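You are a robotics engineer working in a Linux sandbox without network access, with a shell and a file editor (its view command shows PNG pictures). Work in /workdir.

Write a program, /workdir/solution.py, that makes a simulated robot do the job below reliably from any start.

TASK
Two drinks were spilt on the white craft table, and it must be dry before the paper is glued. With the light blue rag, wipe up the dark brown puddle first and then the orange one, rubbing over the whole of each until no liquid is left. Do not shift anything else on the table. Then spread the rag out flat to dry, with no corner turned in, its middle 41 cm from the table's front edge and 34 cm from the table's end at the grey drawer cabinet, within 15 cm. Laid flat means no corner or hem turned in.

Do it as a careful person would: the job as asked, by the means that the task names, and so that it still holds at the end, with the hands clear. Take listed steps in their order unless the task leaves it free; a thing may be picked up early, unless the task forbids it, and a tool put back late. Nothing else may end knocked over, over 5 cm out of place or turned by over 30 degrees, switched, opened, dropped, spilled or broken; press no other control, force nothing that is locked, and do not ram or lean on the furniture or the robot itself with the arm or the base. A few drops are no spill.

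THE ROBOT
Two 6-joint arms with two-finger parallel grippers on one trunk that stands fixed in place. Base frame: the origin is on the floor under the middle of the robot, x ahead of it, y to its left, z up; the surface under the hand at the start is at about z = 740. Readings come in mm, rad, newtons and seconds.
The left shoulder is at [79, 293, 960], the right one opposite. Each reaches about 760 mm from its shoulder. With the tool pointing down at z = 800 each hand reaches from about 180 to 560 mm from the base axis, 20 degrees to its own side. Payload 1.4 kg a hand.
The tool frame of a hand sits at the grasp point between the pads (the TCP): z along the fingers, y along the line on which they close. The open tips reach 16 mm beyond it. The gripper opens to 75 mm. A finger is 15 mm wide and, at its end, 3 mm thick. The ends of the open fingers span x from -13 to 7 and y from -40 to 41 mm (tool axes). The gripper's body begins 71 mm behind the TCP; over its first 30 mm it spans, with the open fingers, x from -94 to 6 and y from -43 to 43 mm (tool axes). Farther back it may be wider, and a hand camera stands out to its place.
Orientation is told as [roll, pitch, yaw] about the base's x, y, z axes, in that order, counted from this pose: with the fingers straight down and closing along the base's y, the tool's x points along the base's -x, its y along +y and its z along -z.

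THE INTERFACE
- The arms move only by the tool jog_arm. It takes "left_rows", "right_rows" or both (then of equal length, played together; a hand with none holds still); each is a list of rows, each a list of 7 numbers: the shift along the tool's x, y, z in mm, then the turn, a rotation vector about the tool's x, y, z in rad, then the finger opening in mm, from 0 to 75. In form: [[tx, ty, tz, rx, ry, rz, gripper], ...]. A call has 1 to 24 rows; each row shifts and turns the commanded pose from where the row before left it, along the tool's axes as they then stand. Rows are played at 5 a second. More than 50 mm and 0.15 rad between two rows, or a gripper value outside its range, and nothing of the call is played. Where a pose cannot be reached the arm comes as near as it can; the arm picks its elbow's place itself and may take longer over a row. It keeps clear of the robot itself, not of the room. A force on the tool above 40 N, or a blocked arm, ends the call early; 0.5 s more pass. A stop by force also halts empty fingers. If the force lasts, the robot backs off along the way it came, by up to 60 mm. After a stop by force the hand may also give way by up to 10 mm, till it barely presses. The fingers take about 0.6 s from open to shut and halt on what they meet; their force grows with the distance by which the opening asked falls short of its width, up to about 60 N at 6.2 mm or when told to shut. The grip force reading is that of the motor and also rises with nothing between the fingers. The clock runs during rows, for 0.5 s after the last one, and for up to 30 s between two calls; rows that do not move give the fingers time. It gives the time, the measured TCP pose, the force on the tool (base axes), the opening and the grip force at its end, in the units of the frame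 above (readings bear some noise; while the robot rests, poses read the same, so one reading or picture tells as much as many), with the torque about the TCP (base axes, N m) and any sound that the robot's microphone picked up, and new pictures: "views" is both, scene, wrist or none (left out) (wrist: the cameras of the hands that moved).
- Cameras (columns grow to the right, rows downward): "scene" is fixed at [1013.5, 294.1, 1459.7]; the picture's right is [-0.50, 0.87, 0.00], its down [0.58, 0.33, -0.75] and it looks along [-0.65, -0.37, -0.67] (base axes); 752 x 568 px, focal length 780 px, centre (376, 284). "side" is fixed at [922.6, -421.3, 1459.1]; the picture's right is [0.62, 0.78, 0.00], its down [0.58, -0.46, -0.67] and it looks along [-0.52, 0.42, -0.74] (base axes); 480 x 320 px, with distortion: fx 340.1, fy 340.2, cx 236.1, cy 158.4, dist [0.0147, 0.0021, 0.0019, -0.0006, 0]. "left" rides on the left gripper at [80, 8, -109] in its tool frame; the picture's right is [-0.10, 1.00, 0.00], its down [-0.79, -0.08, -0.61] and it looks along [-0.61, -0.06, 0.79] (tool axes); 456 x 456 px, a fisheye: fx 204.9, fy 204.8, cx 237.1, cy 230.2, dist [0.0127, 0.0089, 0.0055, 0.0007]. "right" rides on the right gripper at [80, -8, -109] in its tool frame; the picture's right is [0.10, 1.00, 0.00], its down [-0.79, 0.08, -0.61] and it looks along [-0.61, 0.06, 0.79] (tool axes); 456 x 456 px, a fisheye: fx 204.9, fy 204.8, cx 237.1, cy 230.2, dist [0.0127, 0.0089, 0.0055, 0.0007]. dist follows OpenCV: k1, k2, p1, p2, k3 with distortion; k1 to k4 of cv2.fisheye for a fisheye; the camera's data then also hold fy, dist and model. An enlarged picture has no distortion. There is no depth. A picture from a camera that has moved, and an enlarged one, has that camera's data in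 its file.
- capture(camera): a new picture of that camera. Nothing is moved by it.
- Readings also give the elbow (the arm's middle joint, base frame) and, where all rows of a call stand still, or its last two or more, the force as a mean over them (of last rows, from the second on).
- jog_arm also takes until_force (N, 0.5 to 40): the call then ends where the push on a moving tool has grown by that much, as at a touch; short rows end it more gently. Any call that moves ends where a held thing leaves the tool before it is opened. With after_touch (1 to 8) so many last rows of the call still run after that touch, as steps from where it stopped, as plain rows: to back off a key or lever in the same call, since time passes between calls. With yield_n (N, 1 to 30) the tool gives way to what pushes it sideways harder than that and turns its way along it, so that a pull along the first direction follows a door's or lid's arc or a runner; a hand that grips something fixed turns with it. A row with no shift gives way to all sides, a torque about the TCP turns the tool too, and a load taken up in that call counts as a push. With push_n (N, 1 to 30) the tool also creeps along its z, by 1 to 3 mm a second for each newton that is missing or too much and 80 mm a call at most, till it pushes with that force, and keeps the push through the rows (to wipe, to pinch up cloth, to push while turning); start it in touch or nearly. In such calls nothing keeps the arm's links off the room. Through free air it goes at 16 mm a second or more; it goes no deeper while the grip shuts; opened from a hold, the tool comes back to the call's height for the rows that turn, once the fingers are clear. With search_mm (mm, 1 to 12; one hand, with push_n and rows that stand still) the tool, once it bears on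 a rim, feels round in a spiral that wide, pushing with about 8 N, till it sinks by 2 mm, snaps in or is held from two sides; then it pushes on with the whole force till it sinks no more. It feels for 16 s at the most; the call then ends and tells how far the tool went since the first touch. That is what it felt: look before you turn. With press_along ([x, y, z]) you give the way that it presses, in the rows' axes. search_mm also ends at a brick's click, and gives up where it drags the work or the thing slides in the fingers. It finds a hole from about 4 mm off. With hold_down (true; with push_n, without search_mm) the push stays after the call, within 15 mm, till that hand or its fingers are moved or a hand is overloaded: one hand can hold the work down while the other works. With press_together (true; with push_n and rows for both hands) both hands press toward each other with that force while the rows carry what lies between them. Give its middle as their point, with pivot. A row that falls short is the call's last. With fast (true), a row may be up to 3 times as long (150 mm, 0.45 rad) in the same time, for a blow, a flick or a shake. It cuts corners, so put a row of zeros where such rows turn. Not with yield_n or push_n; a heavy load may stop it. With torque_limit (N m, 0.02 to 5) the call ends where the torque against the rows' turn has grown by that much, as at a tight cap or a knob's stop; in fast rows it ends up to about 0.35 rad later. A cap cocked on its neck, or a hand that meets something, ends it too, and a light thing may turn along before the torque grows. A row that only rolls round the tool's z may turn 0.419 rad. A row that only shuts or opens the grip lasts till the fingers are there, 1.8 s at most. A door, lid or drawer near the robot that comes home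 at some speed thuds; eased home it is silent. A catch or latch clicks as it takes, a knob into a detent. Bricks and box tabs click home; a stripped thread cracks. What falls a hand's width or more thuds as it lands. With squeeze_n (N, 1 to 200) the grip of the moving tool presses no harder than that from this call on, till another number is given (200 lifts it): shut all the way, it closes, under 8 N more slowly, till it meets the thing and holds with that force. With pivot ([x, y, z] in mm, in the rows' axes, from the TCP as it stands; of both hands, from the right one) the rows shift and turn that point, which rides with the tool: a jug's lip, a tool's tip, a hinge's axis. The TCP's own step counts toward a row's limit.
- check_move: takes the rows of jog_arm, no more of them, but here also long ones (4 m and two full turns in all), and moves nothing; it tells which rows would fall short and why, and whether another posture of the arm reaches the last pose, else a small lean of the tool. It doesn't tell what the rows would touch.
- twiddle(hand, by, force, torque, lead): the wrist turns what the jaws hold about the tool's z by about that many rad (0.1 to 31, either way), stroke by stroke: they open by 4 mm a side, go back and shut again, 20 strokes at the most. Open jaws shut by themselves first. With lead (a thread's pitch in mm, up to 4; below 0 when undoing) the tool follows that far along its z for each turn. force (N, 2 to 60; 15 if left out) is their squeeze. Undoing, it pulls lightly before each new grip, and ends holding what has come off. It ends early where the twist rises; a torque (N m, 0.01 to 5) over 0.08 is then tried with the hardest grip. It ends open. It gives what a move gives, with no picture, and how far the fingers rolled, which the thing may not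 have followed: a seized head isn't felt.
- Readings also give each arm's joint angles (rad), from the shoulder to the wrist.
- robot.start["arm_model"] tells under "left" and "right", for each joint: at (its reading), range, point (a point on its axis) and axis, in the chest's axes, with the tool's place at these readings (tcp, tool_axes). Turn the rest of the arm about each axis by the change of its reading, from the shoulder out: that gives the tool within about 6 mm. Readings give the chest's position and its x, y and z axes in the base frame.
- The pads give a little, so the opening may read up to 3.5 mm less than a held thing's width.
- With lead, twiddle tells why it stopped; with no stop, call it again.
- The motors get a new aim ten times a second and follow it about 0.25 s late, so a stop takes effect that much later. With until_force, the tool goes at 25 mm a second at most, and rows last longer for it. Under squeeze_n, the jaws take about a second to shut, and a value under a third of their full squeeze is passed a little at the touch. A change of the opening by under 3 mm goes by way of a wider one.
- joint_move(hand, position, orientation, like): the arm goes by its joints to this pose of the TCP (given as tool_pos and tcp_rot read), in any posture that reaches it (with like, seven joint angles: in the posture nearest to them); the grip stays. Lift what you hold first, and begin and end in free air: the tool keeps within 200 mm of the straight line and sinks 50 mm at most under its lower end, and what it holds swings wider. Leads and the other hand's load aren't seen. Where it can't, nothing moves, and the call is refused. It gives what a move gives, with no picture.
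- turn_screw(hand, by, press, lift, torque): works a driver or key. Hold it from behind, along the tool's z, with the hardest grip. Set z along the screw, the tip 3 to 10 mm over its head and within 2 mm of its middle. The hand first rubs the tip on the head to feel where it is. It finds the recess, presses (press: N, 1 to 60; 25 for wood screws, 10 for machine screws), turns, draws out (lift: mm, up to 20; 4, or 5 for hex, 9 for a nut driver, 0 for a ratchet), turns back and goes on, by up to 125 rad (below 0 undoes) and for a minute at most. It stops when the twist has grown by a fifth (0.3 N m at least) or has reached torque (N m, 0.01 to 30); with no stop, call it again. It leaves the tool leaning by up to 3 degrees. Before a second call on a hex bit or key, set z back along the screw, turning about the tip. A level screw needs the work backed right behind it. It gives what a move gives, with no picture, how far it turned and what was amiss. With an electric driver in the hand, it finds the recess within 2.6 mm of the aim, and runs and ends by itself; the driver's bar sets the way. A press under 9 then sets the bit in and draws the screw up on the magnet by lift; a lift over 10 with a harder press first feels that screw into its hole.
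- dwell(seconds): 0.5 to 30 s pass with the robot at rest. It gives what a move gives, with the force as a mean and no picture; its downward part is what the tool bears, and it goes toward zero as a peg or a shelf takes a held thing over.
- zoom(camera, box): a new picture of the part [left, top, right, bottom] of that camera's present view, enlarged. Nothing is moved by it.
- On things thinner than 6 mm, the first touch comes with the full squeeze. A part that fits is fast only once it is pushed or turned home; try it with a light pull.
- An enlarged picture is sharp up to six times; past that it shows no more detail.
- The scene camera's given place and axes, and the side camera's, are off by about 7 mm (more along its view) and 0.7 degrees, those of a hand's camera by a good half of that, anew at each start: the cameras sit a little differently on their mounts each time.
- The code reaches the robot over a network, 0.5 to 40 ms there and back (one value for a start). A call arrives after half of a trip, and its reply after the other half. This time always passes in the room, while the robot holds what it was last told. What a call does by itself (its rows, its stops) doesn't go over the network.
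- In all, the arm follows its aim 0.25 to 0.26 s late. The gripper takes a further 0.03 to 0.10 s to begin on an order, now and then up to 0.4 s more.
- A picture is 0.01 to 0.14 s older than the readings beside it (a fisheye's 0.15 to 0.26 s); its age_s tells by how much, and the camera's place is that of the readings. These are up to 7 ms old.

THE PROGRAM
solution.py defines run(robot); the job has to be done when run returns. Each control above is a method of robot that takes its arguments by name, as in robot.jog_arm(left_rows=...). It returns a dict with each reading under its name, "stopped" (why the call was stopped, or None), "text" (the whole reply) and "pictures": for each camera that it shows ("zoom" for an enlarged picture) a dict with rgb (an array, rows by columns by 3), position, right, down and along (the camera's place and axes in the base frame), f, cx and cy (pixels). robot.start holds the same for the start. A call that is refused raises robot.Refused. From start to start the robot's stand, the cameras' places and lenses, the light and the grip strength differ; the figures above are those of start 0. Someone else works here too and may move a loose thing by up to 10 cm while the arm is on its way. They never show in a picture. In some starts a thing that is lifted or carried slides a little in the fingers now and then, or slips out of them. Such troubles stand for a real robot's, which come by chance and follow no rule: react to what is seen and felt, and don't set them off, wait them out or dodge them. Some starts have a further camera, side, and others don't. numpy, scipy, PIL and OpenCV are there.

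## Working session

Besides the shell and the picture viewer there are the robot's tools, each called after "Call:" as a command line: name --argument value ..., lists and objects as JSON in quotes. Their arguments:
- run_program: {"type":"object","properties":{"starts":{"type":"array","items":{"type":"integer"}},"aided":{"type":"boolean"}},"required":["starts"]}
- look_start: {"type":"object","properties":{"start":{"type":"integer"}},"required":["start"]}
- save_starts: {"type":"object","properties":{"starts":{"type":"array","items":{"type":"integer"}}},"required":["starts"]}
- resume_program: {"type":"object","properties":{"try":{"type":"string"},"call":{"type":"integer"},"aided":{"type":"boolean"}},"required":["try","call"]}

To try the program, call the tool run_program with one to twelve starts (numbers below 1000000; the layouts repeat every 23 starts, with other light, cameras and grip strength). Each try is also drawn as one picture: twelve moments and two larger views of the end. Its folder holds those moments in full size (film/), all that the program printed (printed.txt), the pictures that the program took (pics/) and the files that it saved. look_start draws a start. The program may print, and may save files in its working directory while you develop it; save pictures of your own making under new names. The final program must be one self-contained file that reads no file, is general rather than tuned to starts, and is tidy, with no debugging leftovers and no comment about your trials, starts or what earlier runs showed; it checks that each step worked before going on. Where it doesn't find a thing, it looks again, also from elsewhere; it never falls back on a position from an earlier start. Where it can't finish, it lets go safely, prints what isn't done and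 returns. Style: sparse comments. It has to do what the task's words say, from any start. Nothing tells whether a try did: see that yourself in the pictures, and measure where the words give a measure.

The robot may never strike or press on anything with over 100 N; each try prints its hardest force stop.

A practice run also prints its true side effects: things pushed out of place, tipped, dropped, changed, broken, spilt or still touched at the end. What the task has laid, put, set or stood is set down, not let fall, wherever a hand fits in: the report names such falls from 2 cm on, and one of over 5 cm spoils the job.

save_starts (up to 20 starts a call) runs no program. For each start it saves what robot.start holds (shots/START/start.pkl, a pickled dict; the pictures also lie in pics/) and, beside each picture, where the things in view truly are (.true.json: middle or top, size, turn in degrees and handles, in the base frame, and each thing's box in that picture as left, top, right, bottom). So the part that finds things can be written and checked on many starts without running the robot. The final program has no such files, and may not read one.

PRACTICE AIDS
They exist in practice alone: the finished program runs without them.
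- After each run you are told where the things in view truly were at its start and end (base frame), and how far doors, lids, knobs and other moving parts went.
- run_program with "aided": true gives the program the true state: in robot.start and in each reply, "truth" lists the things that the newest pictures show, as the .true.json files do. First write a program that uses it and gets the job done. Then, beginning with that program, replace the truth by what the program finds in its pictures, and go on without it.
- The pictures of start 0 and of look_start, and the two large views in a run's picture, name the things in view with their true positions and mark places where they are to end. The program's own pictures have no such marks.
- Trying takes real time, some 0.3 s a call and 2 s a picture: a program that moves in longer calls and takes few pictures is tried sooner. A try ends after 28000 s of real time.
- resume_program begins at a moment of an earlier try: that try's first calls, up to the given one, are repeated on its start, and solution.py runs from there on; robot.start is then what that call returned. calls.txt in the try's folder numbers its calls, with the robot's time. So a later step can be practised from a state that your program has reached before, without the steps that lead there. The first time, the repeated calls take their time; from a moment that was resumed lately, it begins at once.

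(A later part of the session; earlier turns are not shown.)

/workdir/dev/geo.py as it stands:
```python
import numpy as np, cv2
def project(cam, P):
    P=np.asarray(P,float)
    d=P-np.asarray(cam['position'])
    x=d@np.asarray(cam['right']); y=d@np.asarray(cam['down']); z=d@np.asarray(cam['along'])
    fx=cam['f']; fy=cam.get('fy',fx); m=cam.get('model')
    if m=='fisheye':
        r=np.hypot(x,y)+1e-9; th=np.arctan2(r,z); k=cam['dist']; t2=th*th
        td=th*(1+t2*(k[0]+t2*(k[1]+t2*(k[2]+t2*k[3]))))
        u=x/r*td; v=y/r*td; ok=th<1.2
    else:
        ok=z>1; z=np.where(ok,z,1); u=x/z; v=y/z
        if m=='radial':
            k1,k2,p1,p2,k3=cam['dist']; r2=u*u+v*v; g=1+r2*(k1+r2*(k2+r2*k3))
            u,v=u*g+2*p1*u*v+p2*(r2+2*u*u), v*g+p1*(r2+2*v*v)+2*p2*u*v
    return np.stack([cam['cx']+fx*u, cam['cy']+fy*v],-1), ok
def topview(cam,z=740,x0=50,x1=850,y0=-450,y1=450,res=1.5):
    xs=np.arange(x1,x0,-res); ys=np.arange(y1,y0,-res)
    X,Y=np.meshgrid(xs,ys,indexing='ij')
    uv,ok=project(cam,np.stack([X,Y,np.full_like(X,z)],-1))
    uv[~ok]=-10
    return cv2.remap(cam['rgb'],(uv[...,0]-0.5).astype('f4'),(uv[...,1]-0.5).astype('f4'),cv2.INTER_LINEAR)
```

View /workdir/pics/t.png

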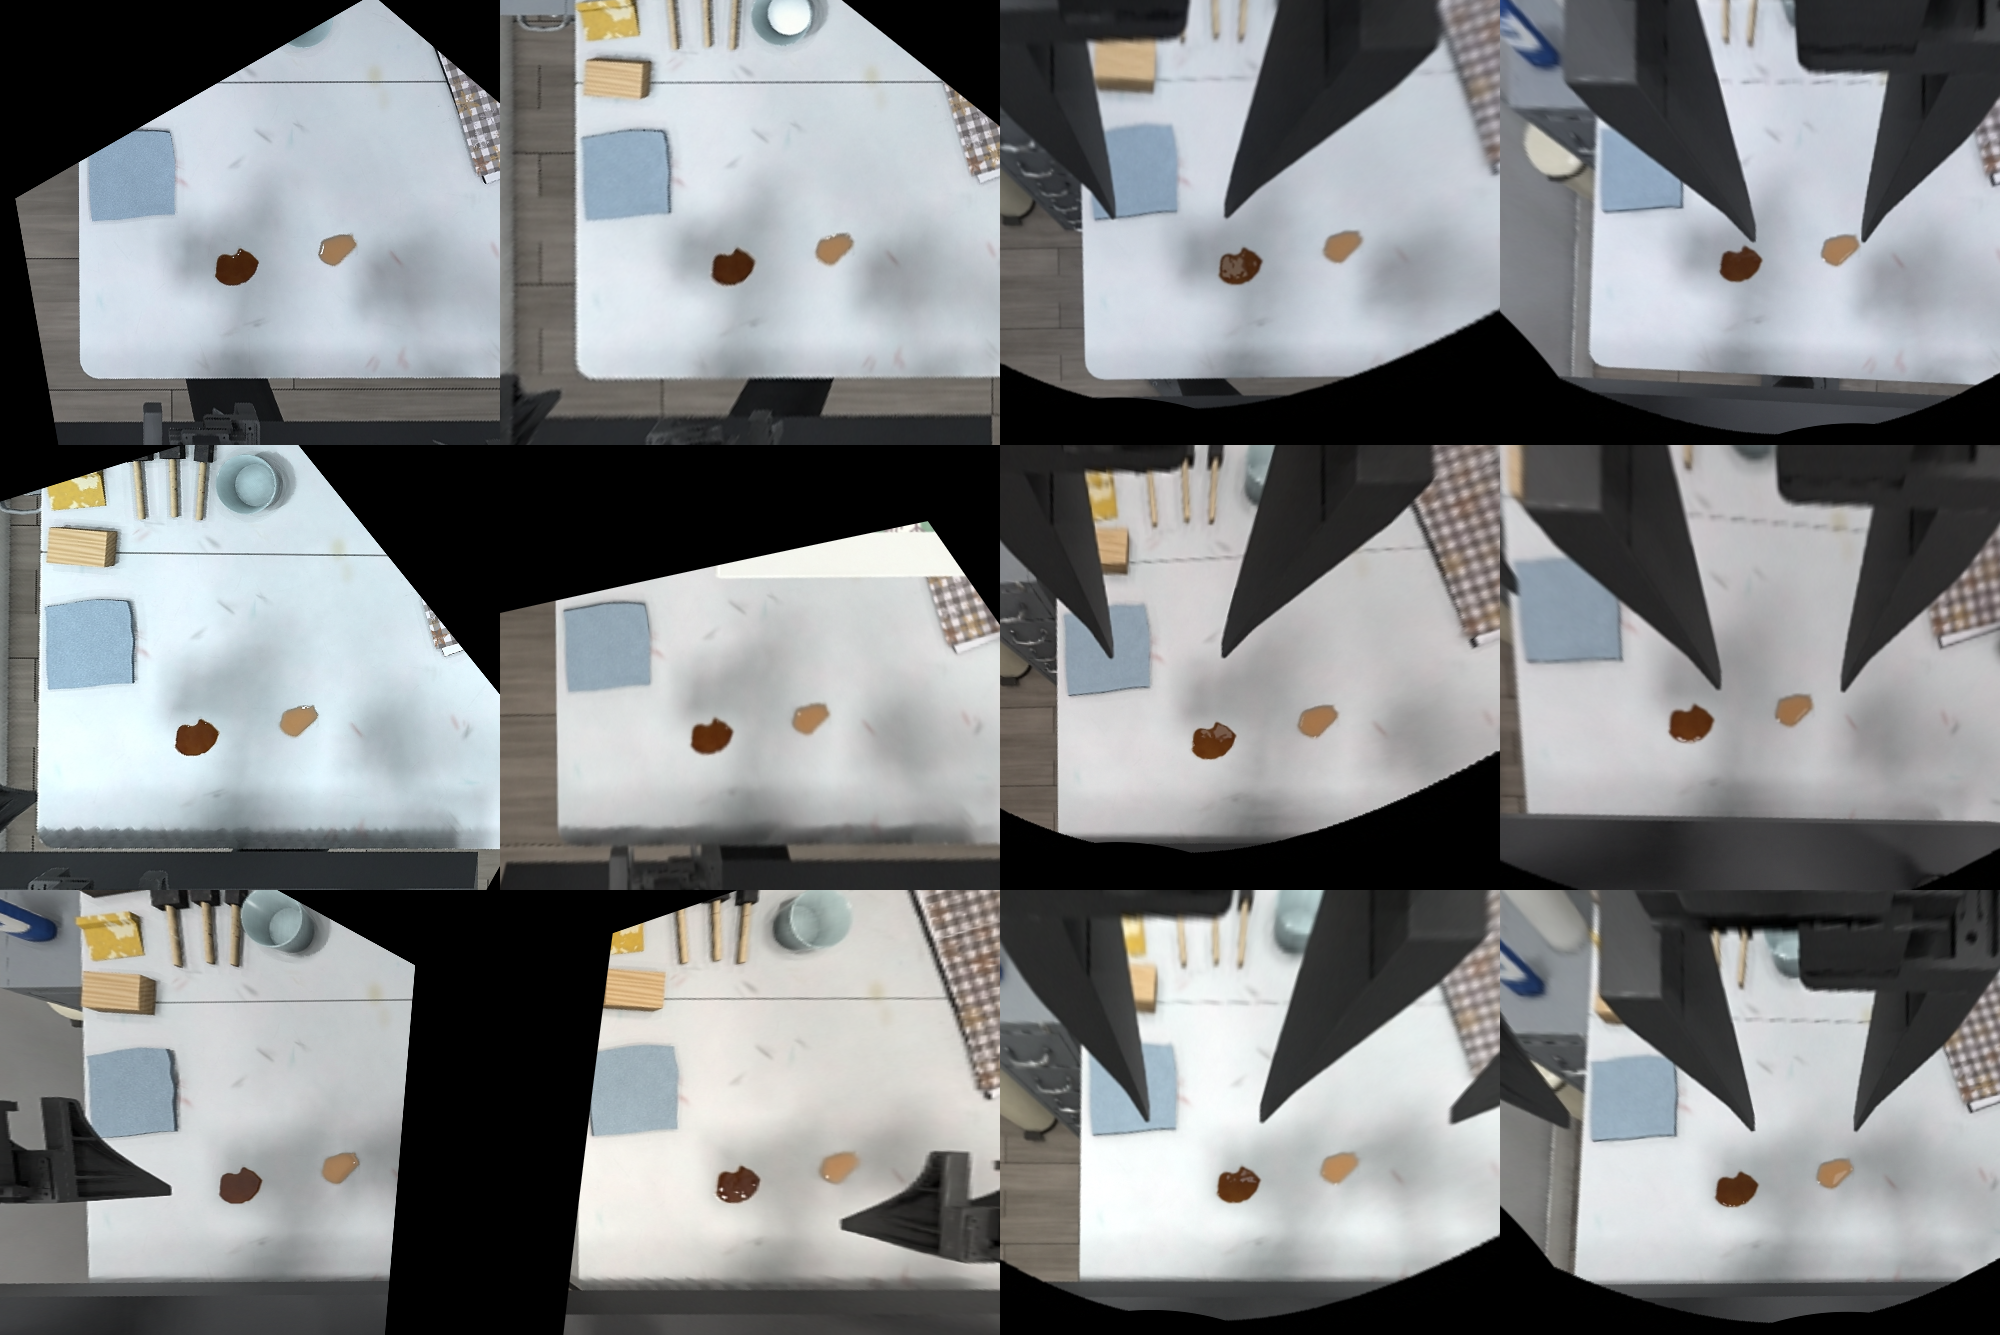

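```bash
cd /workdir; cat > dev/lib.py <<'E'
import numpy as np, cv2, pickle
from scipy.spatial.transform import Rotation as Rot
R0=np.diag([-1.,1,-1])
def rot(rpy): return Rot.from_euler('xyz',rpy).as_matrix()@R0
class Dev:
    def __init__(s,robot):
        s.r=robot; s.last=robot.start; s.n=0
        s.grip={h:min(75,round(s.last[h+'_gripper_width'])) for h in('left','right')}
        for h in s.grip:
            if s.grip[h]<12: s.grip[h]=0
    def pos(s,h): return np.array(s.last[h+'_tool_pos'],float)
    def R(s,h): return rot(s.last[h+'_tcp_rot'])
    def show(s,tag,h='left'):
        l=s.last
        print(f"{tag:10s} t={l['clock']:.1f} p={l[h+'_tool_pos']} r={l[h+'_tcp_rot']} F={l[h+'_force']} w={l[h+'_gripper_width']} g={l[h+'_grip_force']} stop={l['stopped']}")
    def jog(s,h,rows,tag='',**k):
        s.last=s.r.jog_arm(**{h+'_rows':[[float(v) for v in r] for r in rows]},**k); s.show(tag,h)
        extra=[x for x in s.last['text'].split('\n') if not x.startswith(('left_','right_','chest','clock'))]
        if extra: print('     ',extra)
        return s.last
    def rows(s,h,d,Rt=None,step=30,grip=None):
        R=s.R(h); g=s.grip[h] if grip is None else grip; s.grip[h]=g
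        rv=np.zeros(3) if Rt is None else Rot.from_matrix(R.T@Rt).as_rotvec()
        n=max(1,int(np.ceil(max(np.linalg.norm(d)/step,np.linalg.norm(rv)/0.12))))
        out=[]
        for i in range(n):
            out.append([*(R.T@np.asarray(d,float)/n),*(rv/n),g]); R=R@Rot.from_rotvec(rv/n).as_matrix()
        return out
    def goto(s,h,p,rpy=(0,0,0),step=30,grip=None,it=2,tag='goto',**k):
        for i in range(it):
            d=np.array(p,float)-s.pos(h)
            if i and np.linalg.norm(d)<2.5: break
            rows=s.rows(h,d,rot(rpy),step,grip)
            for j in range(0,len(rows),24): s.jog(h,rows[j:j+24],tag,**k)
    def path(s,h,ds,tag='path',step=30,**k):
        rows=[]
        for d in ds: rows+=s.rows(h,d,None,step)
        for j in range(0,len(rows),24): s.jog(h,rows[j:j+24],tag,**k)
    def still(s,h,n,grip=None,tag='still',**k):
        if grip is not None: s.grip[h]=grip
        s.jog(h,[[0]*6+[s.grip[h]]]*n,tag,**k)
    def snap(s,tag,cams=('scene',),at=None,size=170):
        for c in cams:
            rep=s.r.capture(camera=c); p=rep['pictures'][c]
            if 'truth' in rep: print('truth',[t for t in (rep['truth']['things'] if isinstance(rep['truth'],dict) else rep['truth']) if 'rag' in str(t)])
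            if at is not None and c in('scene','side'):
                uv,_=project(p,np.array(at,float)); r=size*p['f']/np.linalg.norm(np.array(at)-p['position'])
                H,W=p['rgb'].shape[:2]
                box=[int(max(0,uv[0]-r)),int(max(0,uv[1]-r*.75)),int(min(W,uv[0]+r)),int(min(H,uv[1]+r*.75))]
                p=s.r.zoom(camera=c,box=box)['pictures']['zoom']
            cv2.imwrite(f'x{s.n:02d}_{tag}_{c}.png',p['rgb'][...,::-1])
        s.n+=1
E
cat > dev/e1.py <<'E'
def run(robot):
    d=Dev(robot); h='left'
    print(robot.start.get('truth'))
    c=np.array([489,216,743.])
    d.goto('right',[300,-250,950],it=1)
    d.goto(h,[c[0],c[1],830],grip=50)
    d.snap('over',('scene','left'),c)
    d.goto(h,[c[0],c[1],785])
    d.path(h,[[0,0,-40]],step=5,until_force=5,tag='touch')
    d.still(h,4,push_n=6)
    d.snap('touch',('scene','left'),c)
    d.still(h,4,grip=0,push_n=6,tag='pinch')
    d.snap('pinch',('scene','left'),c)
    d.path(h,[[0,0,50]],step=10,tag='lift')
    d.snap('lift',('scene','left'),c)
    d.path(h,[[0,0,70]],step=10,tag='lift')
    d.snap('lift',('scene','left'),c+[0,0,60])
    b=np.array([320,25,740.])
    d.goto(h,[b[0],b[1],870])
    d.goto(h,[b[0],b[1],785],step=15)
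    d.path(h,[[0,0,-40]],step=5,until_force=5,tag='touch')
    d.snap('down',('scene','left'),b)
    d.path(h,[[0,30,0],[0,-60,0],[0,60,0],[0,-30,0]],step=12,push_n=6,tag='rub')
    d.snap('rub',('scene','left'),b)
    d.path(h,[[0,0,130]],step=20,tag='lift')
    d.snap('after',('scene','left'),b)
    d.goto(h,[535,-30,870])
    d.goto(h,[535,-30,785],step=15)
    d.path(h,[[0,0,-40]],step=5,until_force=5,tag='touch')
    d.still(h,4,grip=50,tag='open')
    d.path(h,[[0,0,130]],step=20,tag='lift')
    d.snap('end',('scene','left'),[535,-30,740])
E
cat dev/geo.py dev/lib.py dev/e1.py > solution.py
```

```text
(no output)
```

Call:
run_program --starts '[17]' --aided true

```text
start 17: the program ran to its end; ended at 37 s after 51 calls; force stops 0; side effects: rag was laid on the spill, not wiped over it; picture: runs/004_start17/film.png
truly, at the start (base frame, mm): blue rag middle [489.0, 216.0, 743.0]; left of the table top [535.0, -30.0, 740.0], turned -90.0 degrees; pine shelf block middle [662.0, 225.0, 749.0], turned -94.0 degrees
truly, at the end (base frame, mm): blue rag middle [464.0, -24.0, 753.0]; left of the table top [535.0, -30.0, 740.0], turned -90.0 degrees; narrow foam brush middle [763.0, 22.0, 746.0], turned -4.0 degrees; pine shelf block middle [662.0, 225.0, 749.0], turned -94.0 degrees; glue dish middle [775.0, -75.0, 757.0], turned -90.0 degrees; medium foam brush middle [767.0, 70.0, 746.0], turned 2.0 degrees; wide foam brush middle [763.0, 130.0, 746.0], turned 5.0 degrees; decoupage glue lid middle [483.0, -552.0, 832.0], turned -110.0 degrees; decoupage glue jar middle [483.0, -552.0, 788.0], turned -110.0 degrees; narrow foam brush head middle [837.0, 16.0, 747.0]; medium foam brush head middle [842.0, 73.0, 747.0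]; yellow squeegee middle [765.0, 245.0, 746.0], turned -174.0 degrees; wide foam brush head middle [841.0, 137.0, 747.0]; long gingham paper middle [639.0, -432.0, 745.0]
 end (1 is at the shoulder); short by 27.0 mm and 0.0 rad)', "left joints allow a turn about the tool's z of: [0.0, -1.396]"]
goto       t=32.1 p=[441.8, -17.5, 872.0] r=[-0.054, -0.07, 0.002] F=[-9.3, 6.9, -2.5] w=3.8 g=54.3 stop=None
      ['left hand out of reach, approached as far as the arm can: row 1 (row 1: joint 4 at its end (1 is at the shoulder); short by 24.0 mm and 0.017 rad)', "left joints allow a turn about the tool's z of: [0.0, -1.396]"]
goto       t=32.9 p=[450.4, -20.0, 870.8] r=[-0.068, -0.096, 0.002] F=[-6.4, 5.7, -2.0] w=3.8 g=53.7 stop=None
      ['left hand out of reach, approached as far as the arm can: row 1 (row 1: joint 4 at its end (1 is at the shoulder); short by 8.0 mm and 0.017 rad)', "left joints allow a turn about the tool's z of: [0.0, -1.396]"]
goto       t=33.6 p=[453.7, -19.7, 863.7] r=[-0.066, -0.096, 0.002] F=[0.1, -1.5, -1.0] w=3.8 g=54.5 stop=None
      ['left hand out of reach, approached as far as the arm can: row 1 (row 1: joint 4 at its end (1 is at the shoulder); short by 7.0 mm and 0.017 rad)', "left joints allow a turn about the tool's z of: [0.0, -1.396]"]
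touch      t=34.5 p=[450.9, -19.2, 858.8] r=[-0.059, -0.085, 0.0] F=[-4.9, 3.0, -2.4] w=3.8 g=54.4 stop=stopped in row 2 (left hand): the force on the tool changed by as much as was asked; the commanded pose now lies on the row's line, as far along as the tool got
      ["left joints allow a turn about the tool's z of: [0.0, -1.396]", "stopped in row 2 (left hand): the force on the tool changed by as much as was asked; the commanded pose now lies on the row's line, as far along as the tool got"]
open       t=36.2 p=[456.4, -23.3, 861.8] r=[-0.075, -0.108, 0.002] F=[1.8, -0.6, -0.9] w=50.0 g=0.0 stop=None
      ["left joints allow a turn about the tool's z of: [0.0, -1.396]"]
lift       t=37.0 p=[462.2, -27.7, 872.2] r=[-0.1, -0.14, 0.005] F=[1.7, -1.4, -3.0] w=50.0 g=0.0 stop=None
      ["left hand out of reach, approached as far as the arm can: row 1 (row 1: the arm can't take that pose from this posture; short by 9.0 mm and 0.0 rad)", "left joints allow a turn about the tool's z of: [0.0, -1.396]"]
truth [{'name': 'blue rag', 'centre': [464.0, -24.0, 753.0], 'corners': [[545.0, -43.0, 749.0], [530.0, 13.0, 754.0], [388.0, 14.0, 743.0], [402.0, -70.0, 748.0]], 'top_z': 768.0}]
truth [{'name': 'blue rag', 'centre': [464.0, -24.0, 753.0], 'corners': [[545.0, -43.0, 749.0], [530.0, 13.0, 754.0], [388.0, 14.0, 743.0], [402.0, -70.0, 748.0]], 'top_z': 768.0}]
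```

```bash
ls /workdir/runs/*
```

```text
/workdir/runs/003_start1:
pics

/workdir/runs/004_start17:
calls.txt
film
film.png
pics
printed.txt
solution.py
x00_over_left.png
x00_over_scene.png
x01_touch_left.png
x01_touch_scene.png
x02_pinch_left.png
x02_pinch_scene.png
x03_lift_left.png
x03_lift_scene.png
x04_lift_left.png
x04_lift_scene.png
x05_down_left.png
x05_down_scene.png
x06_rub_left.png
x06_rub_scene.png
x07_after_left.png
x07_after_scene.png
x08_end_left.png
x08_end_scene.png
```

```bash
cd /workdir; cut -c1-230 runs/004_start17/printed.txt | grep -v "allow a turn about the tool's z of: \[[-0-9., ]*\]\"\]$" | head -70; head -20 runs/004_start17/calls.txt | cut -c1-200
cat > dev/mont.py <<'E'
import sys,glob,os
from PIL import Image, ImageDraw
pat=sys.argv[1]; cols=int(sys.argv[2]) if len(sys.argv)>2 else 4; w=int(sys.argv[3]) if len(sys.argv)>3 else 440
fs=sorted(sum([glob.glob(p) for p in pat.split(',')],[]))
ims=[Image.open(f).convert('RGB') for f in fs]
h=max(int(w*i.size[1]/i.size[0]) for i in ims)
W=Image.new('RGB',(cols*w,((len(fs)+cols-1)//cols)*h))
for k,(f,i) in enumerate(zip(fs,ims)):
    i=i.resize((w,int(w*i.size[1]/i.size[0])),Image.LANCZOS); ImageDraw.Draw(i).text((3,3),'/'.join(f.split('/')[-2:]),fill='red'); W.paste(i,(k%cols*w,k//cols*h))
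W.save('/workdir/pics/m.png')
E
python3 dev/mont.py 'runs/004_start17/x*scene.png' 3 500
```

```text
[{'name': 'blue rag', 'centre': [489.0, 216.0, 743.0], 'corners': [[565.0, 147.0, 746.0], [554.0, 294.0, 743.0], [407.0, 286.0, 743.0], [419.0, 139.0, 743.0]], 'top_z': 746.0}, {'name': 'left of the table', 'top': [535.0, -30.0, 7
goto       t=1.6 p=[300.9, -249.4, 950.5] r=[-0.003, 0.004, -0.002] F=[4.3, 1.6, 0.8] w=75.1 g=0.0 stop=None
goto       t=3.5 p=[488.8, 214.8, 834.1] r=[0.0, -0.012, 0.001] F=[-12.4, 1.9, -0.5] w=50.1 g=0.0 stop=None
goto       t=4.3 p=[489.2, 215.8, 829.6] r=[-0.002, 0.002, 0.004] F=[-11.7, 1.2, -0.3] w=50.1 g=0.0 stop=None
truth [{'name': 'blue rag', 'centre': [489.0, 216.0, 743.0], 'corners': [[565.0, 147.0, 746.0], [554.0, 294.0, 743.0], [407.0, 286.0, 743.0], [419.0, 139.0, 743.0]], 'top_z': 746.0}]
truth [{'name': 'blue rag', 'centre': [489.0, 216.0, 743.0], 'corners': [[565.0, 147.0, 746.0], [554.0, 294.0, 743.0], [407.0, 286.0, 743.0], [419.0, 139.0, 743.0]], 'top_z': 746.0}]
goto       t=5.3 p=[491.8, 215.9, 789.1] r=[-0.002, 0.0, -0.004] F=[0.3, -0.2, 1.1] w=50.1 g=0.1 stop=None
goto       t=6.0 p=[486.9, 216.8, 779.7] r=[0.002, 0.007, -0.003] F=[7.2, -2.1, 0.3] w=50.1 g=0.0 stop=None
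touch      t=7.8 p=[488.0, 215.2, 761.2] r=[-0.001, 0.0, -0.005] F=[-1.4, 0.3, -0.1] w=50.1 g=0.1 stop=stopped in row 6 (left hand): the force on the tool changed by as much as was asked; the commanded pose now lies on the row's l
      ["left joints allow a turn about the tool's z of: [2.269, -1.92]", "stopped in row 6 (left hand): the force on the tool changed by as much as was asked; the commanded pose now lies on the row's line, as far along as the tool
still      t=9.2 p=[489.9, 214.7, 759.2] r=[-0.002, -0.007, -0.005] F=[-2.0, -0.3, 3.9] w=50.1 g=0.1 stop=None
truth [{'name': 'blue rag', 'centre': [489.0, 215.0, 743.0], 'corners': [[566.0, 147.0, 746.0], [555.0, 294.0, 743.0], [408.0, 286.0, 743.0], [420.0, 139.0, 743.0]], 'top_z': 746.0}]
truth [{'name': 'blue rag', 'centre': [489.0, 215.0, 743.0], 'corners': [[566.0, 147.0, 746.0], [555.0, 294.0, 743.0], [408.0, 286.0, 743.0], [420.0, 139.0, 743.0]], 'top_z': 746.0}]
pinch      t=12.6 p=[490.8, 213.7, 756.8] r=[-0.009, -0.012, -0.005] F=[1.1, 0.0, 8.5] w=3.9 g=54.1 stop=None
truth [{'name': 'blue rag', 'centre': [491.0, 214.0, 746.0], 'corners': [[549.0, 149.0, 745.0], [552.0, 279.0, 743.0], [418.0, 281.0, 743.0], [436.0, 144.0, 743.0]], 'top_z': 766.0}]
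truth [{'name': 'blue rag', 'centre': [491.0, 214.0, 746.0], 'corners': [[549.0, 149.0, 745.0], [552.0, 279.0, 743.0], [418.0, 281.0, 743.0], [436.0, 144.0, 743.0]], 'top_z': 766.0}]
lift       t=14.3 p=[484.8, 215.3, 775.0] r=[-0.003, 0.017, -0.005] F=[-6.4, 0.3, -1.3] w=3.8 g=53.2 stop=None
truth [{'name': 'blue rag', 'centre': [486.0, 215.0, 752.0], 'corners': [[549.0, 158.0, 744.0], [548.0, 277.0, 743.0], [408.0, 275.0, 743.0], [431.0, 148.0, 743.0]], 'top_z': 776.0}]
truth [{'name': 'blue rag', 'centre': [486.0, 215.0, 753.0], 'corners': [[550.0, 158.0, 743.0], [548.0, 277.0, 743.0], [408.0, 273.0, 743.0], [431.0, 149.0, 743.0]], 'top_z': 777.0}]
lift       t=16.4 p=[484.4, 214.3, 844.4] r=[-0.003, 0.017, -0.007] F=[-2.0, 1.3, -3.4] w=3.8 g=53.4 stop=None
truth [{'name': 'blue rag', 'centre': [486.0, 215.0, 806.0], 'corners': [[556.0, 189.0, 816.0], [555.0, 231.0, 813.0], [408.0, 244.0, 775.0], [426.0, 183.0, 821.0]], 'top_z': 845.0}]
truth [{'name': 'blue rag', 'centre': [486.0, 215.0, 806.0], 'corners': [[556.0, 191.0, 824.0], [554.0, 234.0, 814.0], [409.0, 237.0, 772.0], [427.0, 181.0, 822.0]], 'top_z': 845.0}]
goto       t=18.8 p=[322.7, 24.5, 868.0] r=[0.005, -0.01, -0.005] F=[0.7, 0.1, -0.4] w=3.8 g=54.4 stop=None
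goto       t=19.5 p=[319.4, 26.8, 870.6] r=[0.007, -0.003, 0.002] F=[-1.8, 1.9, -1.9] w=3.8 g=53.9 stop=None
goto       t=21.2 p=[323.7, 22.2, 795.9] r=[-0.012, -0.021, 0.003] F=[-0.4, 0.4, 2.7] w=3.8 g=53.5 stop=None
goto       t=21.9 p=[319.7, 25.0, 784.4] r=[0.0, 0.002, 0.002] F=[0.2, -0.3, 2.6] w=3.8 g=54.1 stop=None
touch      t=23.8 p=[320.0, 24.3, 768.1] r=[-0.002, -0.002, 0.0] F=[0.9, -0.6, 1.0] w=3.8 g=53.3 stop=stopped in row 6 (left hand): the force on the tool changed by as much as was asked; the commanded pose now lies on the row's li
      ["left joints allow a turn about the tool's z of: [2.967, -1.222]", "stopped in row 6 (left hand): the force on the tool changed by as much as was asked; the commanded pose now lies on the row's line, as far along as the too
truth [{'name': 'blue rag', 'centre': [328.0, 30.0, 752.0], 'corners': [[396.0, 9.0, 759.0], [387.0, 69.0, 753.0], [257.0, 70.0, 743.0], [286.0, -23.0, 755.0]], 'top_z': 772.0}]
truth [{'name': 'blue rag', 'centre': [328.0, 30.0, 752.0], 'corners': [[396.0, 9.0, 759.0], [387.0, 69.0, 753.0], [257.0, 70.0, 743.0], [286.0, -23.0, 755.0]], 'top_z': 772.0}]
rub        t=27.6 p=[322.6, 20.3, 760.1] r=[-0.037, 0.003, 0.0] F=[-3.2, 3.3, 9.8] w=3.8 g=54.0 stop=None
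truth [{'name': 'blue rag', 'centre': [331.0, 23.0, 750.0], 'corners': [[406.0, -10.0, 745.0], [390.0, 62.0, 754.0], [260.0, 56.0, 743.0], [292.0, -35.0, 747.0]], 'top_z': 774.0}]
truth [{'name': 'blue rag', 'centre': [331.0, 23.0, 750.0], 'corners': [[406.0, -10.0, 745.0], [390.0, 62.0, 754.0], [260.0, 56.0, 743.0], [292.0, -35.0, 747.0]], 'top_z': 774.0}]
lift       t=29.7 p=[318.9, 20.9, 864.6] r=[-0.007, 0.012, -0.002] F=[-3.4, 3.3, -1.8] w=3.8 g=53.9 stop=None
truth [{'name': 'blue rag', 'centre': [325.0, 26.0, 824.0], 'corners': [[392.0, 44.0, 826.0], [248.0, 52.0, 793.0], [262.0, -2.0, 839.0], [393.0, -2.0, 802.0]], 'top_z': 864.0}]
truth [{'name': 'blue rag', 'centre': [325.0, 26.0, 824.0], 'corners': [[392.0, -1.0, 844.0], [393.0, 44.0, 835.0], [248.0, 50.0, 791.0], [261.0, -1.0, 839.0]], 'top_z': 864.0}]
goto       t=31.4 p=[441.0, -16.9, 884.4] r=[-0.061, -0.08, 0.004] F=[-10.8, 7.2, -2.8] w=3.8 g=53.9 stop=None
goto       t=32.1 p=[441.8, -17.5, 872.0] r=[-0.054, -0.07, 0.002] F=[-9.3, 6.9, -2.5] w=3.8 g=54.3 stop=None
goto       t=32.9 p=[450.4, -20.0, 870.8] r=[-0.068, -0.096, 0.002] F=[-6.4, 5.7, -2.0] w=3.8 g=53.7 stop=None
goto       t=33.6 p=[453.7, -19.7, 863.7] r=[-0.066, -0.096, 0.002] F=[0.1, -1.5, -1.0] w=3.8 g=54.5 stop=None
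touch      t=34.5 p=[450.9, -19.2, 858.8] r=[-0.059, -0.085, 0.0] F=[-4.9, 3.0, -2.4] w=3.8 g=54.4 stop=stopped in row 2 (left hand): the force on the tool changed by as much as was asked; the commanded pose now lies on the row's 
      ["left joints allow a turn about the tool's z of: [0.0, -1.396]", "stopped in row 2 (left hand): the force on the tool changed by as much as was asked; the commanded pose now lies on the row's line, as far along as the tool 
open       t=36.2 p=[456.4, -23.3, 861.8] r=[-0.075, -0.108, 0.002] F=[1.8, -0.6, -0.9] w=50.0 g=0.0 stop=None
lift       t=37.0 p=[462.2, -27.7, 872.2] r=[-0.1, -0.14, 0.005] F=[1.7, -1.4, -3.0] w=50.0 g=0.0 stop=None
truth [{'name': 'blue rag', 'centre': [464.0, -24.0, 753.0], 'corners': [[545.0, -43.0, 749.0], [530.0, 13.0, 754.0], [388.0, 14.0, 743.0], [402.0, -70.0, 748.0]], 'top_z': 768.0}]
truth [{'name': 'blue rag', 'centre': [464.0, -24.0, 753.0], 'corners': [[545.0, -43.0, 749.0], [530.0, 13.0, 754.0], [388.0, 14.0, 743.0], [402.0, -70.0, 748.0]], 'top_z': 768.0}]
1 1.6 s jog_arm
2 3.5 s jog_arm
3 4.3 s jog_arm
4 4.3 s capture
5 4.3 s zoom
6 4.4 s capture
7 5.3 s jog_arm
8 6.0 s jog_arm
9 7.8 s jog_arm
10 9.2 s jog_arm
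11 9.2 s capture
12 9.2 s zoom
13 9.3 s capture
14 12.6 s jog_arm
15 12.6 s capture
16 12.7 s zoom
17 12.7 s capture
18 14.3 s jog_arm
19 14.3 s capture
20 14.4 s zoom
```

View /workdir/pics/m.png

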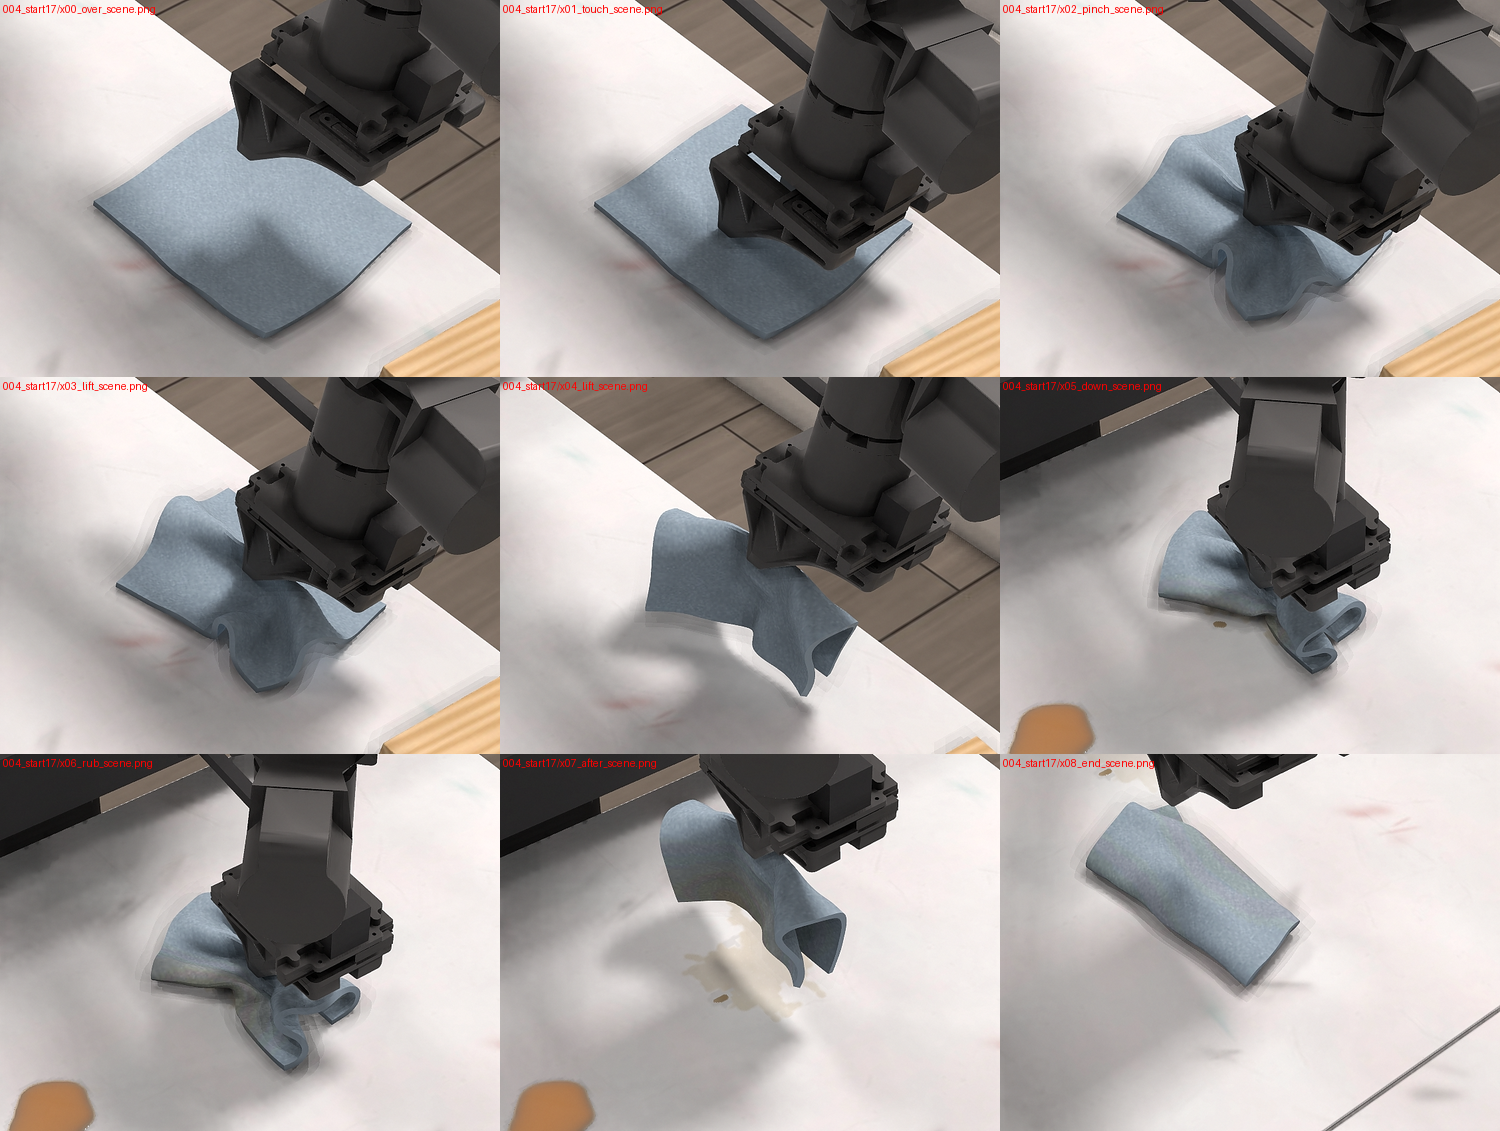

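```bash
cd /workdir; python3 - <<'E'
s=open('dev/lib.py').read()
s=s.replace("class Dev:","_log=open('log.txt','w')\ndef log(*a): print(*a,file=_log,flush=True)\nclass Dev:")
s=s.replace("        print(f\"{tag","        log(f\"{tag").replace("stop={l['stopped']}","{(l['stopped'] or '')[:70]}")
s=s.replace("('left_','right_','chest','clock')","('left_','right_','chest','clock','left joints','right joints','stopped')").replace("print('     ',extra)","log('     ',str(extra)[:200])")
s=s.replace("if 'truth' in rep: print('truth',[t for t in (rep['truth']['things'] if isinstance(rep['truth'],dict) else rep['truth']) if 'rag' in str(t)])",
"if 'truth' in rep and c==cams[0]: log('   truth',[(t['centre'],t['corners'],t['top_z']) for t in rep['truth'] if 'rag' in t['name']])")
open('dev/lib.py','w').write(s)
E
cat > dev/e2.py <<'E'
def run(robot):
    d=Dev(robot); h='left'
    c=np.array([489,216,743.])
    d.goto('right',[300,-250,950],it=1)
    d.goto(h,[c[0],c[1],830],grip=70)
    d.goto(h,[c[0],c[1],780],it=1)
    d.path(h,[[0,0,-40]],step=5,until_force=5,tag='touch')
    d.still(h,5,push_n=6)
    d.snap('touch',('scene',),c)
    d.path(h,[[-60,-20,0]],step=10,push_n=6,tag='slide')
    d.snap('slide',('scene',),d.pos(h))
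    b=np.array([320,25,740.])
    d.path(h,[[b[0]-d.pos(h)[0],0,0]],step=12,push_n=6,tag='slide')
    d.snap('slide',('scene',),d.pos(h))
    d.path(h,[[0,b[1]-20-d.pos(h)[1],0],[0,80,0]],step=14,push_n=6,tag='wipe')
    d.snap('wipe',('scene',),b)
    d.path(h,[[0,100,0]],step=14,push_n=6,tag='away')
    d.snap('away',('scene',),b)
    d.path(h,[[0,-170,0],[30,0,0],[-60,0,0]],step=14,push_n=6,tag='wipe')
    d.path(h,[[0,40,0],[60,0,0],[-30,0,0],[0,130,0]],step=14,push_n=6,tag='wipe')
    d.snap('away',('scene',),b)
    d.path(h,[[0,0,130]],step=20,tag='lift')
    d.snap('end',('scene',),b+[0,80,0])
    d.last=robot.dwell(seconds=10)
    d.snap('end',('scene',),b)
E
cat dev/geo.py dev/lib.py dev/e2.py > solution.py
```

```text
(no output)
```

Call:
run_program --starts '[17]' --aided true

```text
start 17: the program ran to its end; ended at 42 s after 30 calls; force stops 0; side effects: none; picture: runs/005_start17/film.png
truly, at the start (base frame, mm): blue rag middle [489.0, 216.0, 743.0]; left of the table top [535.0, -30.0, 740.0], turned -90.0 degrees; pine shelf block middle [662.0, 225.0, 749.0], turned -94.0 degrees
truly, at the end (base frame, mm): blue rag middle [290.0, 184.0, 743.0]; left of the table top [535.0, -30.0, 740.0], turned -90.0 degrees; decoupage glue lid middle [483.0, -552.0, 832.0], turned -110.0 degrees; pine shelf block middle [662.0, 225.0, 749.0], turned -94.0 degrees; decoupage glue jar middle [483.0, -552.0, 788.0], turned -110.0 degrees; long gingham paper middle [639.0, -432.0, 745.0]
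```

```bash
cd /workdir; r=$(ls -d runs/* | tail -1); cat $r/log.txt; python3 dev/mont.py "$r/x*scene.png" 3 500
```

```text
goto       t=1.6 p=[301.7, -249.1, 950.2] r=[-0.002, 0.004, -0.002] F=[3.6, 1.6, 0.9] w=75.1 g=0.0 
goto       t=3.5 p=[488.9, 214.7, 833.8] r=[0.0, -0.014, 0.001] F=[-8.9, 1.3, -0.2] w=70.1 g=0.0 
goto       t=4.2 p=[489.3, 215.2, 830.7] r=[-0.002, 0.002, 0.004] F=[-1.2, -0.8, 0.4] w=70.1 g=0.0 
goto       t=5.2 p=[491.7, 217.0, 783.1] r=[-0.002, 0.0, -0.003] F=[-0.2, 1.0, 2.7] w=70.1 g=0.0 
touch      t=6.6 p=[489.8, 217.2, 766.6] r=[0.002, 0.009, -0.003] F=[-0.1, 0.0, -1.2] w=70.1 g=0.1 stopped in row 5 (left hand): the force on the tool changed by as much
still      t=8.1 p=[494.9, 216.2, 761.1] r=[-0.003, -0.014, -0.003] F=[-0.7, 0.0, 1.6] w=70.1 g=0.0 
   truth [([489.0, 216.0, 743.0], [[565.0, 147.0, 746.0], [554.0, 294.0, 743.0], [407.0, 286.0, 743.0], [419.0, 139.0, 743.0]], 746.0)]
slide      t=10.2 p=[458.3, 196.3, 757.7] r=[-0.023, -0.091, 0.004] F=[7.9, 0.8, 9.2] w=70.0 g=0.1 
   truth [([455.0, 198.0, 743.0], [[532.0, 131.0, 746.0], [520.0, 277.0, 743.0], [373.0, 268.0, 743.0], [386.0, 121.0, 743.0]], 747.0)]
slide      t=13.2 p=[333.9, 187.2, 758.3] r=[-0.039, -0.134, -0.001] F=[6.7, -0.5, 10.9] w=70.1 g=0.0 
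   truth [([334.0, 190.0, 743.0], [[411.0, 122.0, 746.0], [399.0, 269.0, 743.0], [253.0, 261.0, 743.0], [265.0, 114.0, 743.0]], 747.0)]
wipe       t=17.9 p=[299.4, 76.5, 759.3] r=[-0.059, -0.014, 0.002] F=[1.9, -6.1, 9.1] w=69.9 g=0.0 
   truth [([294.0, 78.0, 743.0], [[373.0, 13.0, 745.0], [355.0, 159.0, 743.0], [209.0, 143.0, 743.0], [231.0, -3.0, 743.0]], 745.0)]
away       t=20.1 p=[301.7, 180.9, 758.0] r=[-0.047, -0.018, 0.002] F=[3.6, -6.7, 10.0] w=69.9 g=0.0 
   truth [([295.0, 180.0, 743.0], [[374.0, 115.0, 745.0], [356.0, 261.0, 743.0], [210.0, 245.0, 743.0], [231.0, 99.0, 743.0]], 745.0)]
wipe       t=24.9 p=[283.9, 15.7, 759.7] r=[-0.042, -0.056, 0.009] F=[5.8, -0.4, 8.2] w=69.6 g=0.1 
wipe       t=29.7 p=[304.3, 180.1, 758.1] r=[-0.047, -0.021, 0.002] F=[2.5, -4.5, 10.1] w=69.6 g=0.1 
   truth [([294.0, 178.0, 743.0], [[376.0, 118.0, 744.0], [349.0, 263.0, 743.0], [205.0, 236.0, 743.0], [238.0, 93.0, 743.0]], 747.0)]
lift       t=31.7 p=[295.9, 189.9, 870.1] r=[-0.004, 0.016, 0.0] F=[-0.3, 1.0, -2.6] w=70.1 g=0.0 
   truth [([290.0, 184.0, 743.0], [[371.0, 122.0, 744.0], [347.0, 267.0, 743.0], [202.0, 245.0, 743.0], [231.0, 100.0, 743.0]], 745.0)]
   truth [([290.0, 184.0, 743.0], [[371.0, 122.0, 744.0], [347.0, 267.0, 743.0], [202.0, 245.0, 743.0], [231.0, 100.0, 743.0]], 745.0)]
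```

View /workdir/pics/m.png

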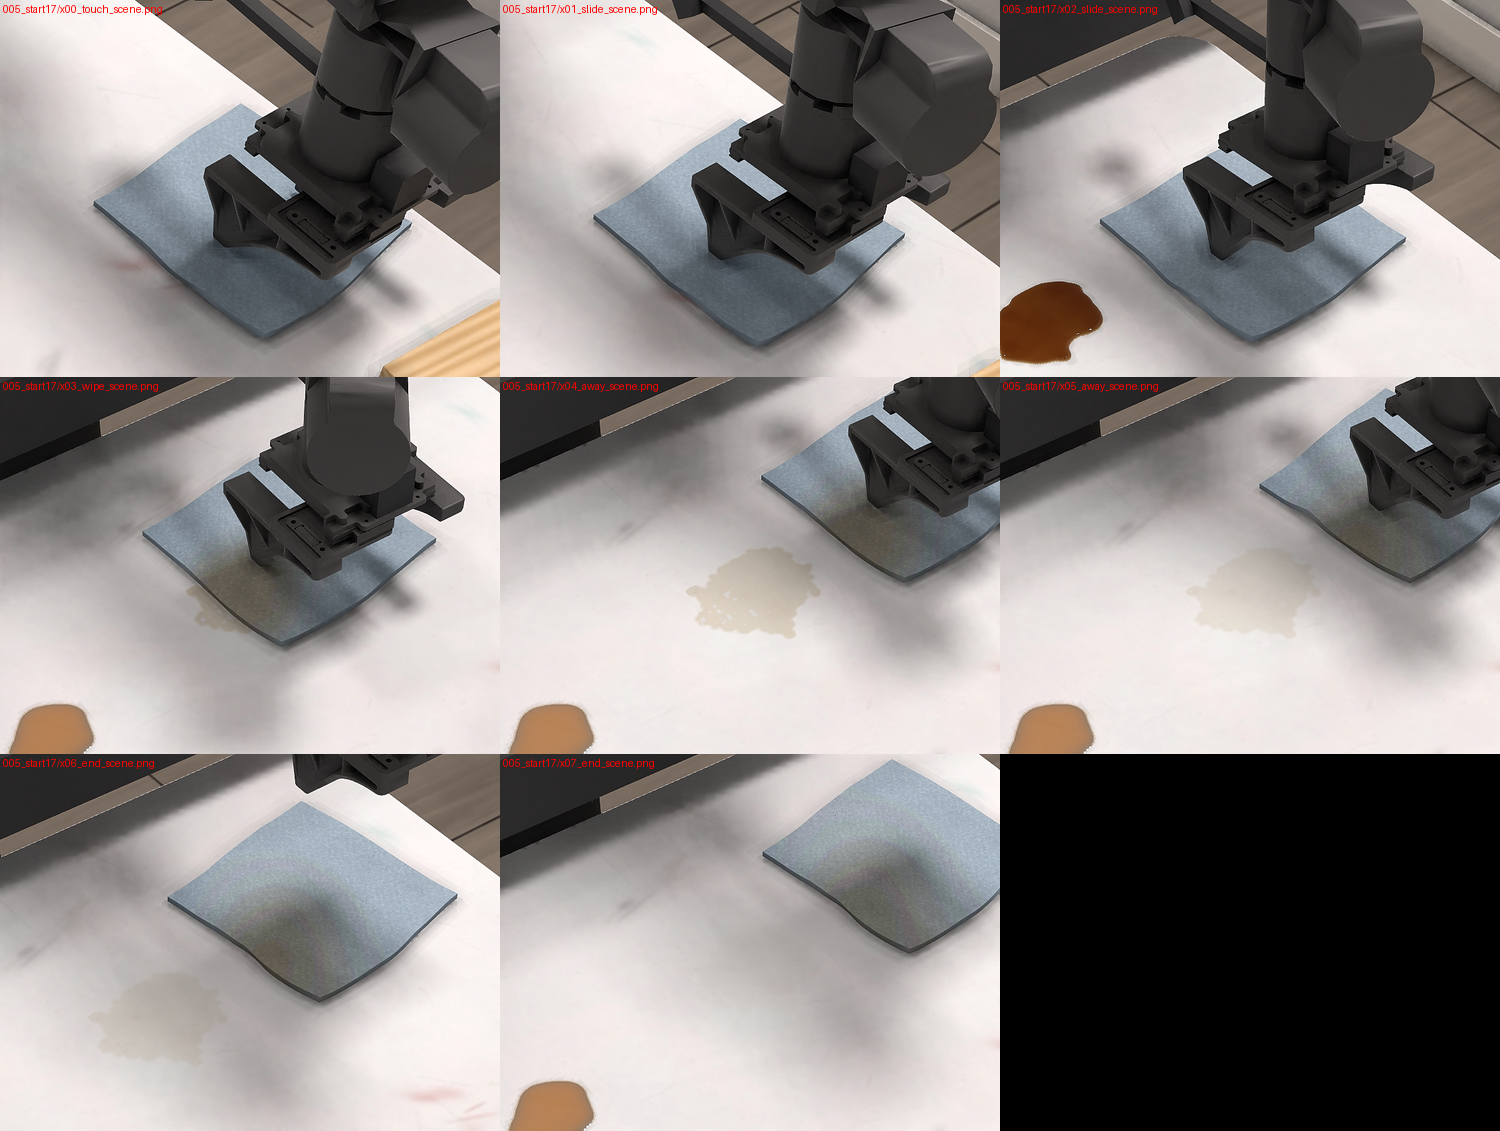

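Call:
save_starts --starts '[100,101,102,103,104,105,106,107,108,109,110,111,112,113,114,115,116,117,118,119]'

```text
shots/100: start.pkl, pics/000_scene.true.json, pics/000_right.true.json, pics/000_left.true.json, pics/000_side.true.json
shots/101: start.pkl, pics/000_scene.true.json, pics/000_right.true.json, pics/000_left.true.json, pics/000_side.true.json
shots/102: start.pkl, pics/000_scene.true.json, pics/000_right.true.json, pics/000_left.true.json, pics/000_side.true.json
shots/103: start.pkl, pics/000_scene.true.json, pics/000_right.true.json, pics/000_left.true.json, pics/000_side.true.json
shots/104: start.pkl, pics/000_scene.true.json, pics/000_right.true.json, pics/000_left.true.json, pics/000_side.true.json
shots/105: start.pkl, pics/000_scene.true.json, pics/000_right.true.json, pics/000_left.true.json, pics/000_side.true.json
shots/106: start.pkl, pics/000_scene.true.json, pics/000_right.true.json, pics/000_left.true.json, pics/000_side.true.json
shots/107: start.pkl, pics/000_scene.true.json, pics/000_right.true.json, pics/000_left.true.json, pics/000_side.true.json
shots/108: start.pkl, pics/000_scene.true.json, pics/000_right.true.json, pics/000_left.true.json, pics/000_side.true.json
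shots/109: start.pkl, pics/000_scene.true.json, pics/000_right.true.json, pics/000_left.true.json, pics/000_side.true.json
shots/110: start.pkl, pics/000_scene.true.json, pics/000_right.true.json, pics/000_left.true.json, pics/000_side.true.json
shots/111: start.pkl, pics/000_scene.true.json, pics/000_right.true.json, pics/000_left.true.json, pics/000_side.true.json
shots/112: start.pkl, pics/000_scene.true.json, pics/000_right.true.json, pics/000_left.true.json, pics/000_side.true.json
shots/113: start.pkl, pics/000_scene.true.json, pics/000_right.true.json, pics/000_left.true.json, pics/000_side.true.json
shots/114: start.pkl, pics/000_scene.true.json, pics/000_right.true.json, pics/000_left.true.json, pics/000_side.true.json
shots/115: start.pkl, pics/000_scene.true.json, pics/000_right.true.json, pics/000_left.true.json, pics/000_side.true.json
shots/116: start.pkl, pics/000_scene.true.json, pics/000_right.true.json, pics/000_left.true.json, pics/000_side.true.json
shots/117: start.pkl, pics/000_scene.true.json, pics/000_right.true.json, pics/000_left.true.json, pics/000_side.true.json
shots/118: start.pkl, pics/000_scene.true.json, pics/000_right.true.json, pics/000_left.true.json, pics/000_side.true.json
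shots/119: start.pkl, pics/000_scene.true.json, pics/000_right.true.json, pics/000_left.true.json, pics/000_side.true.json
```

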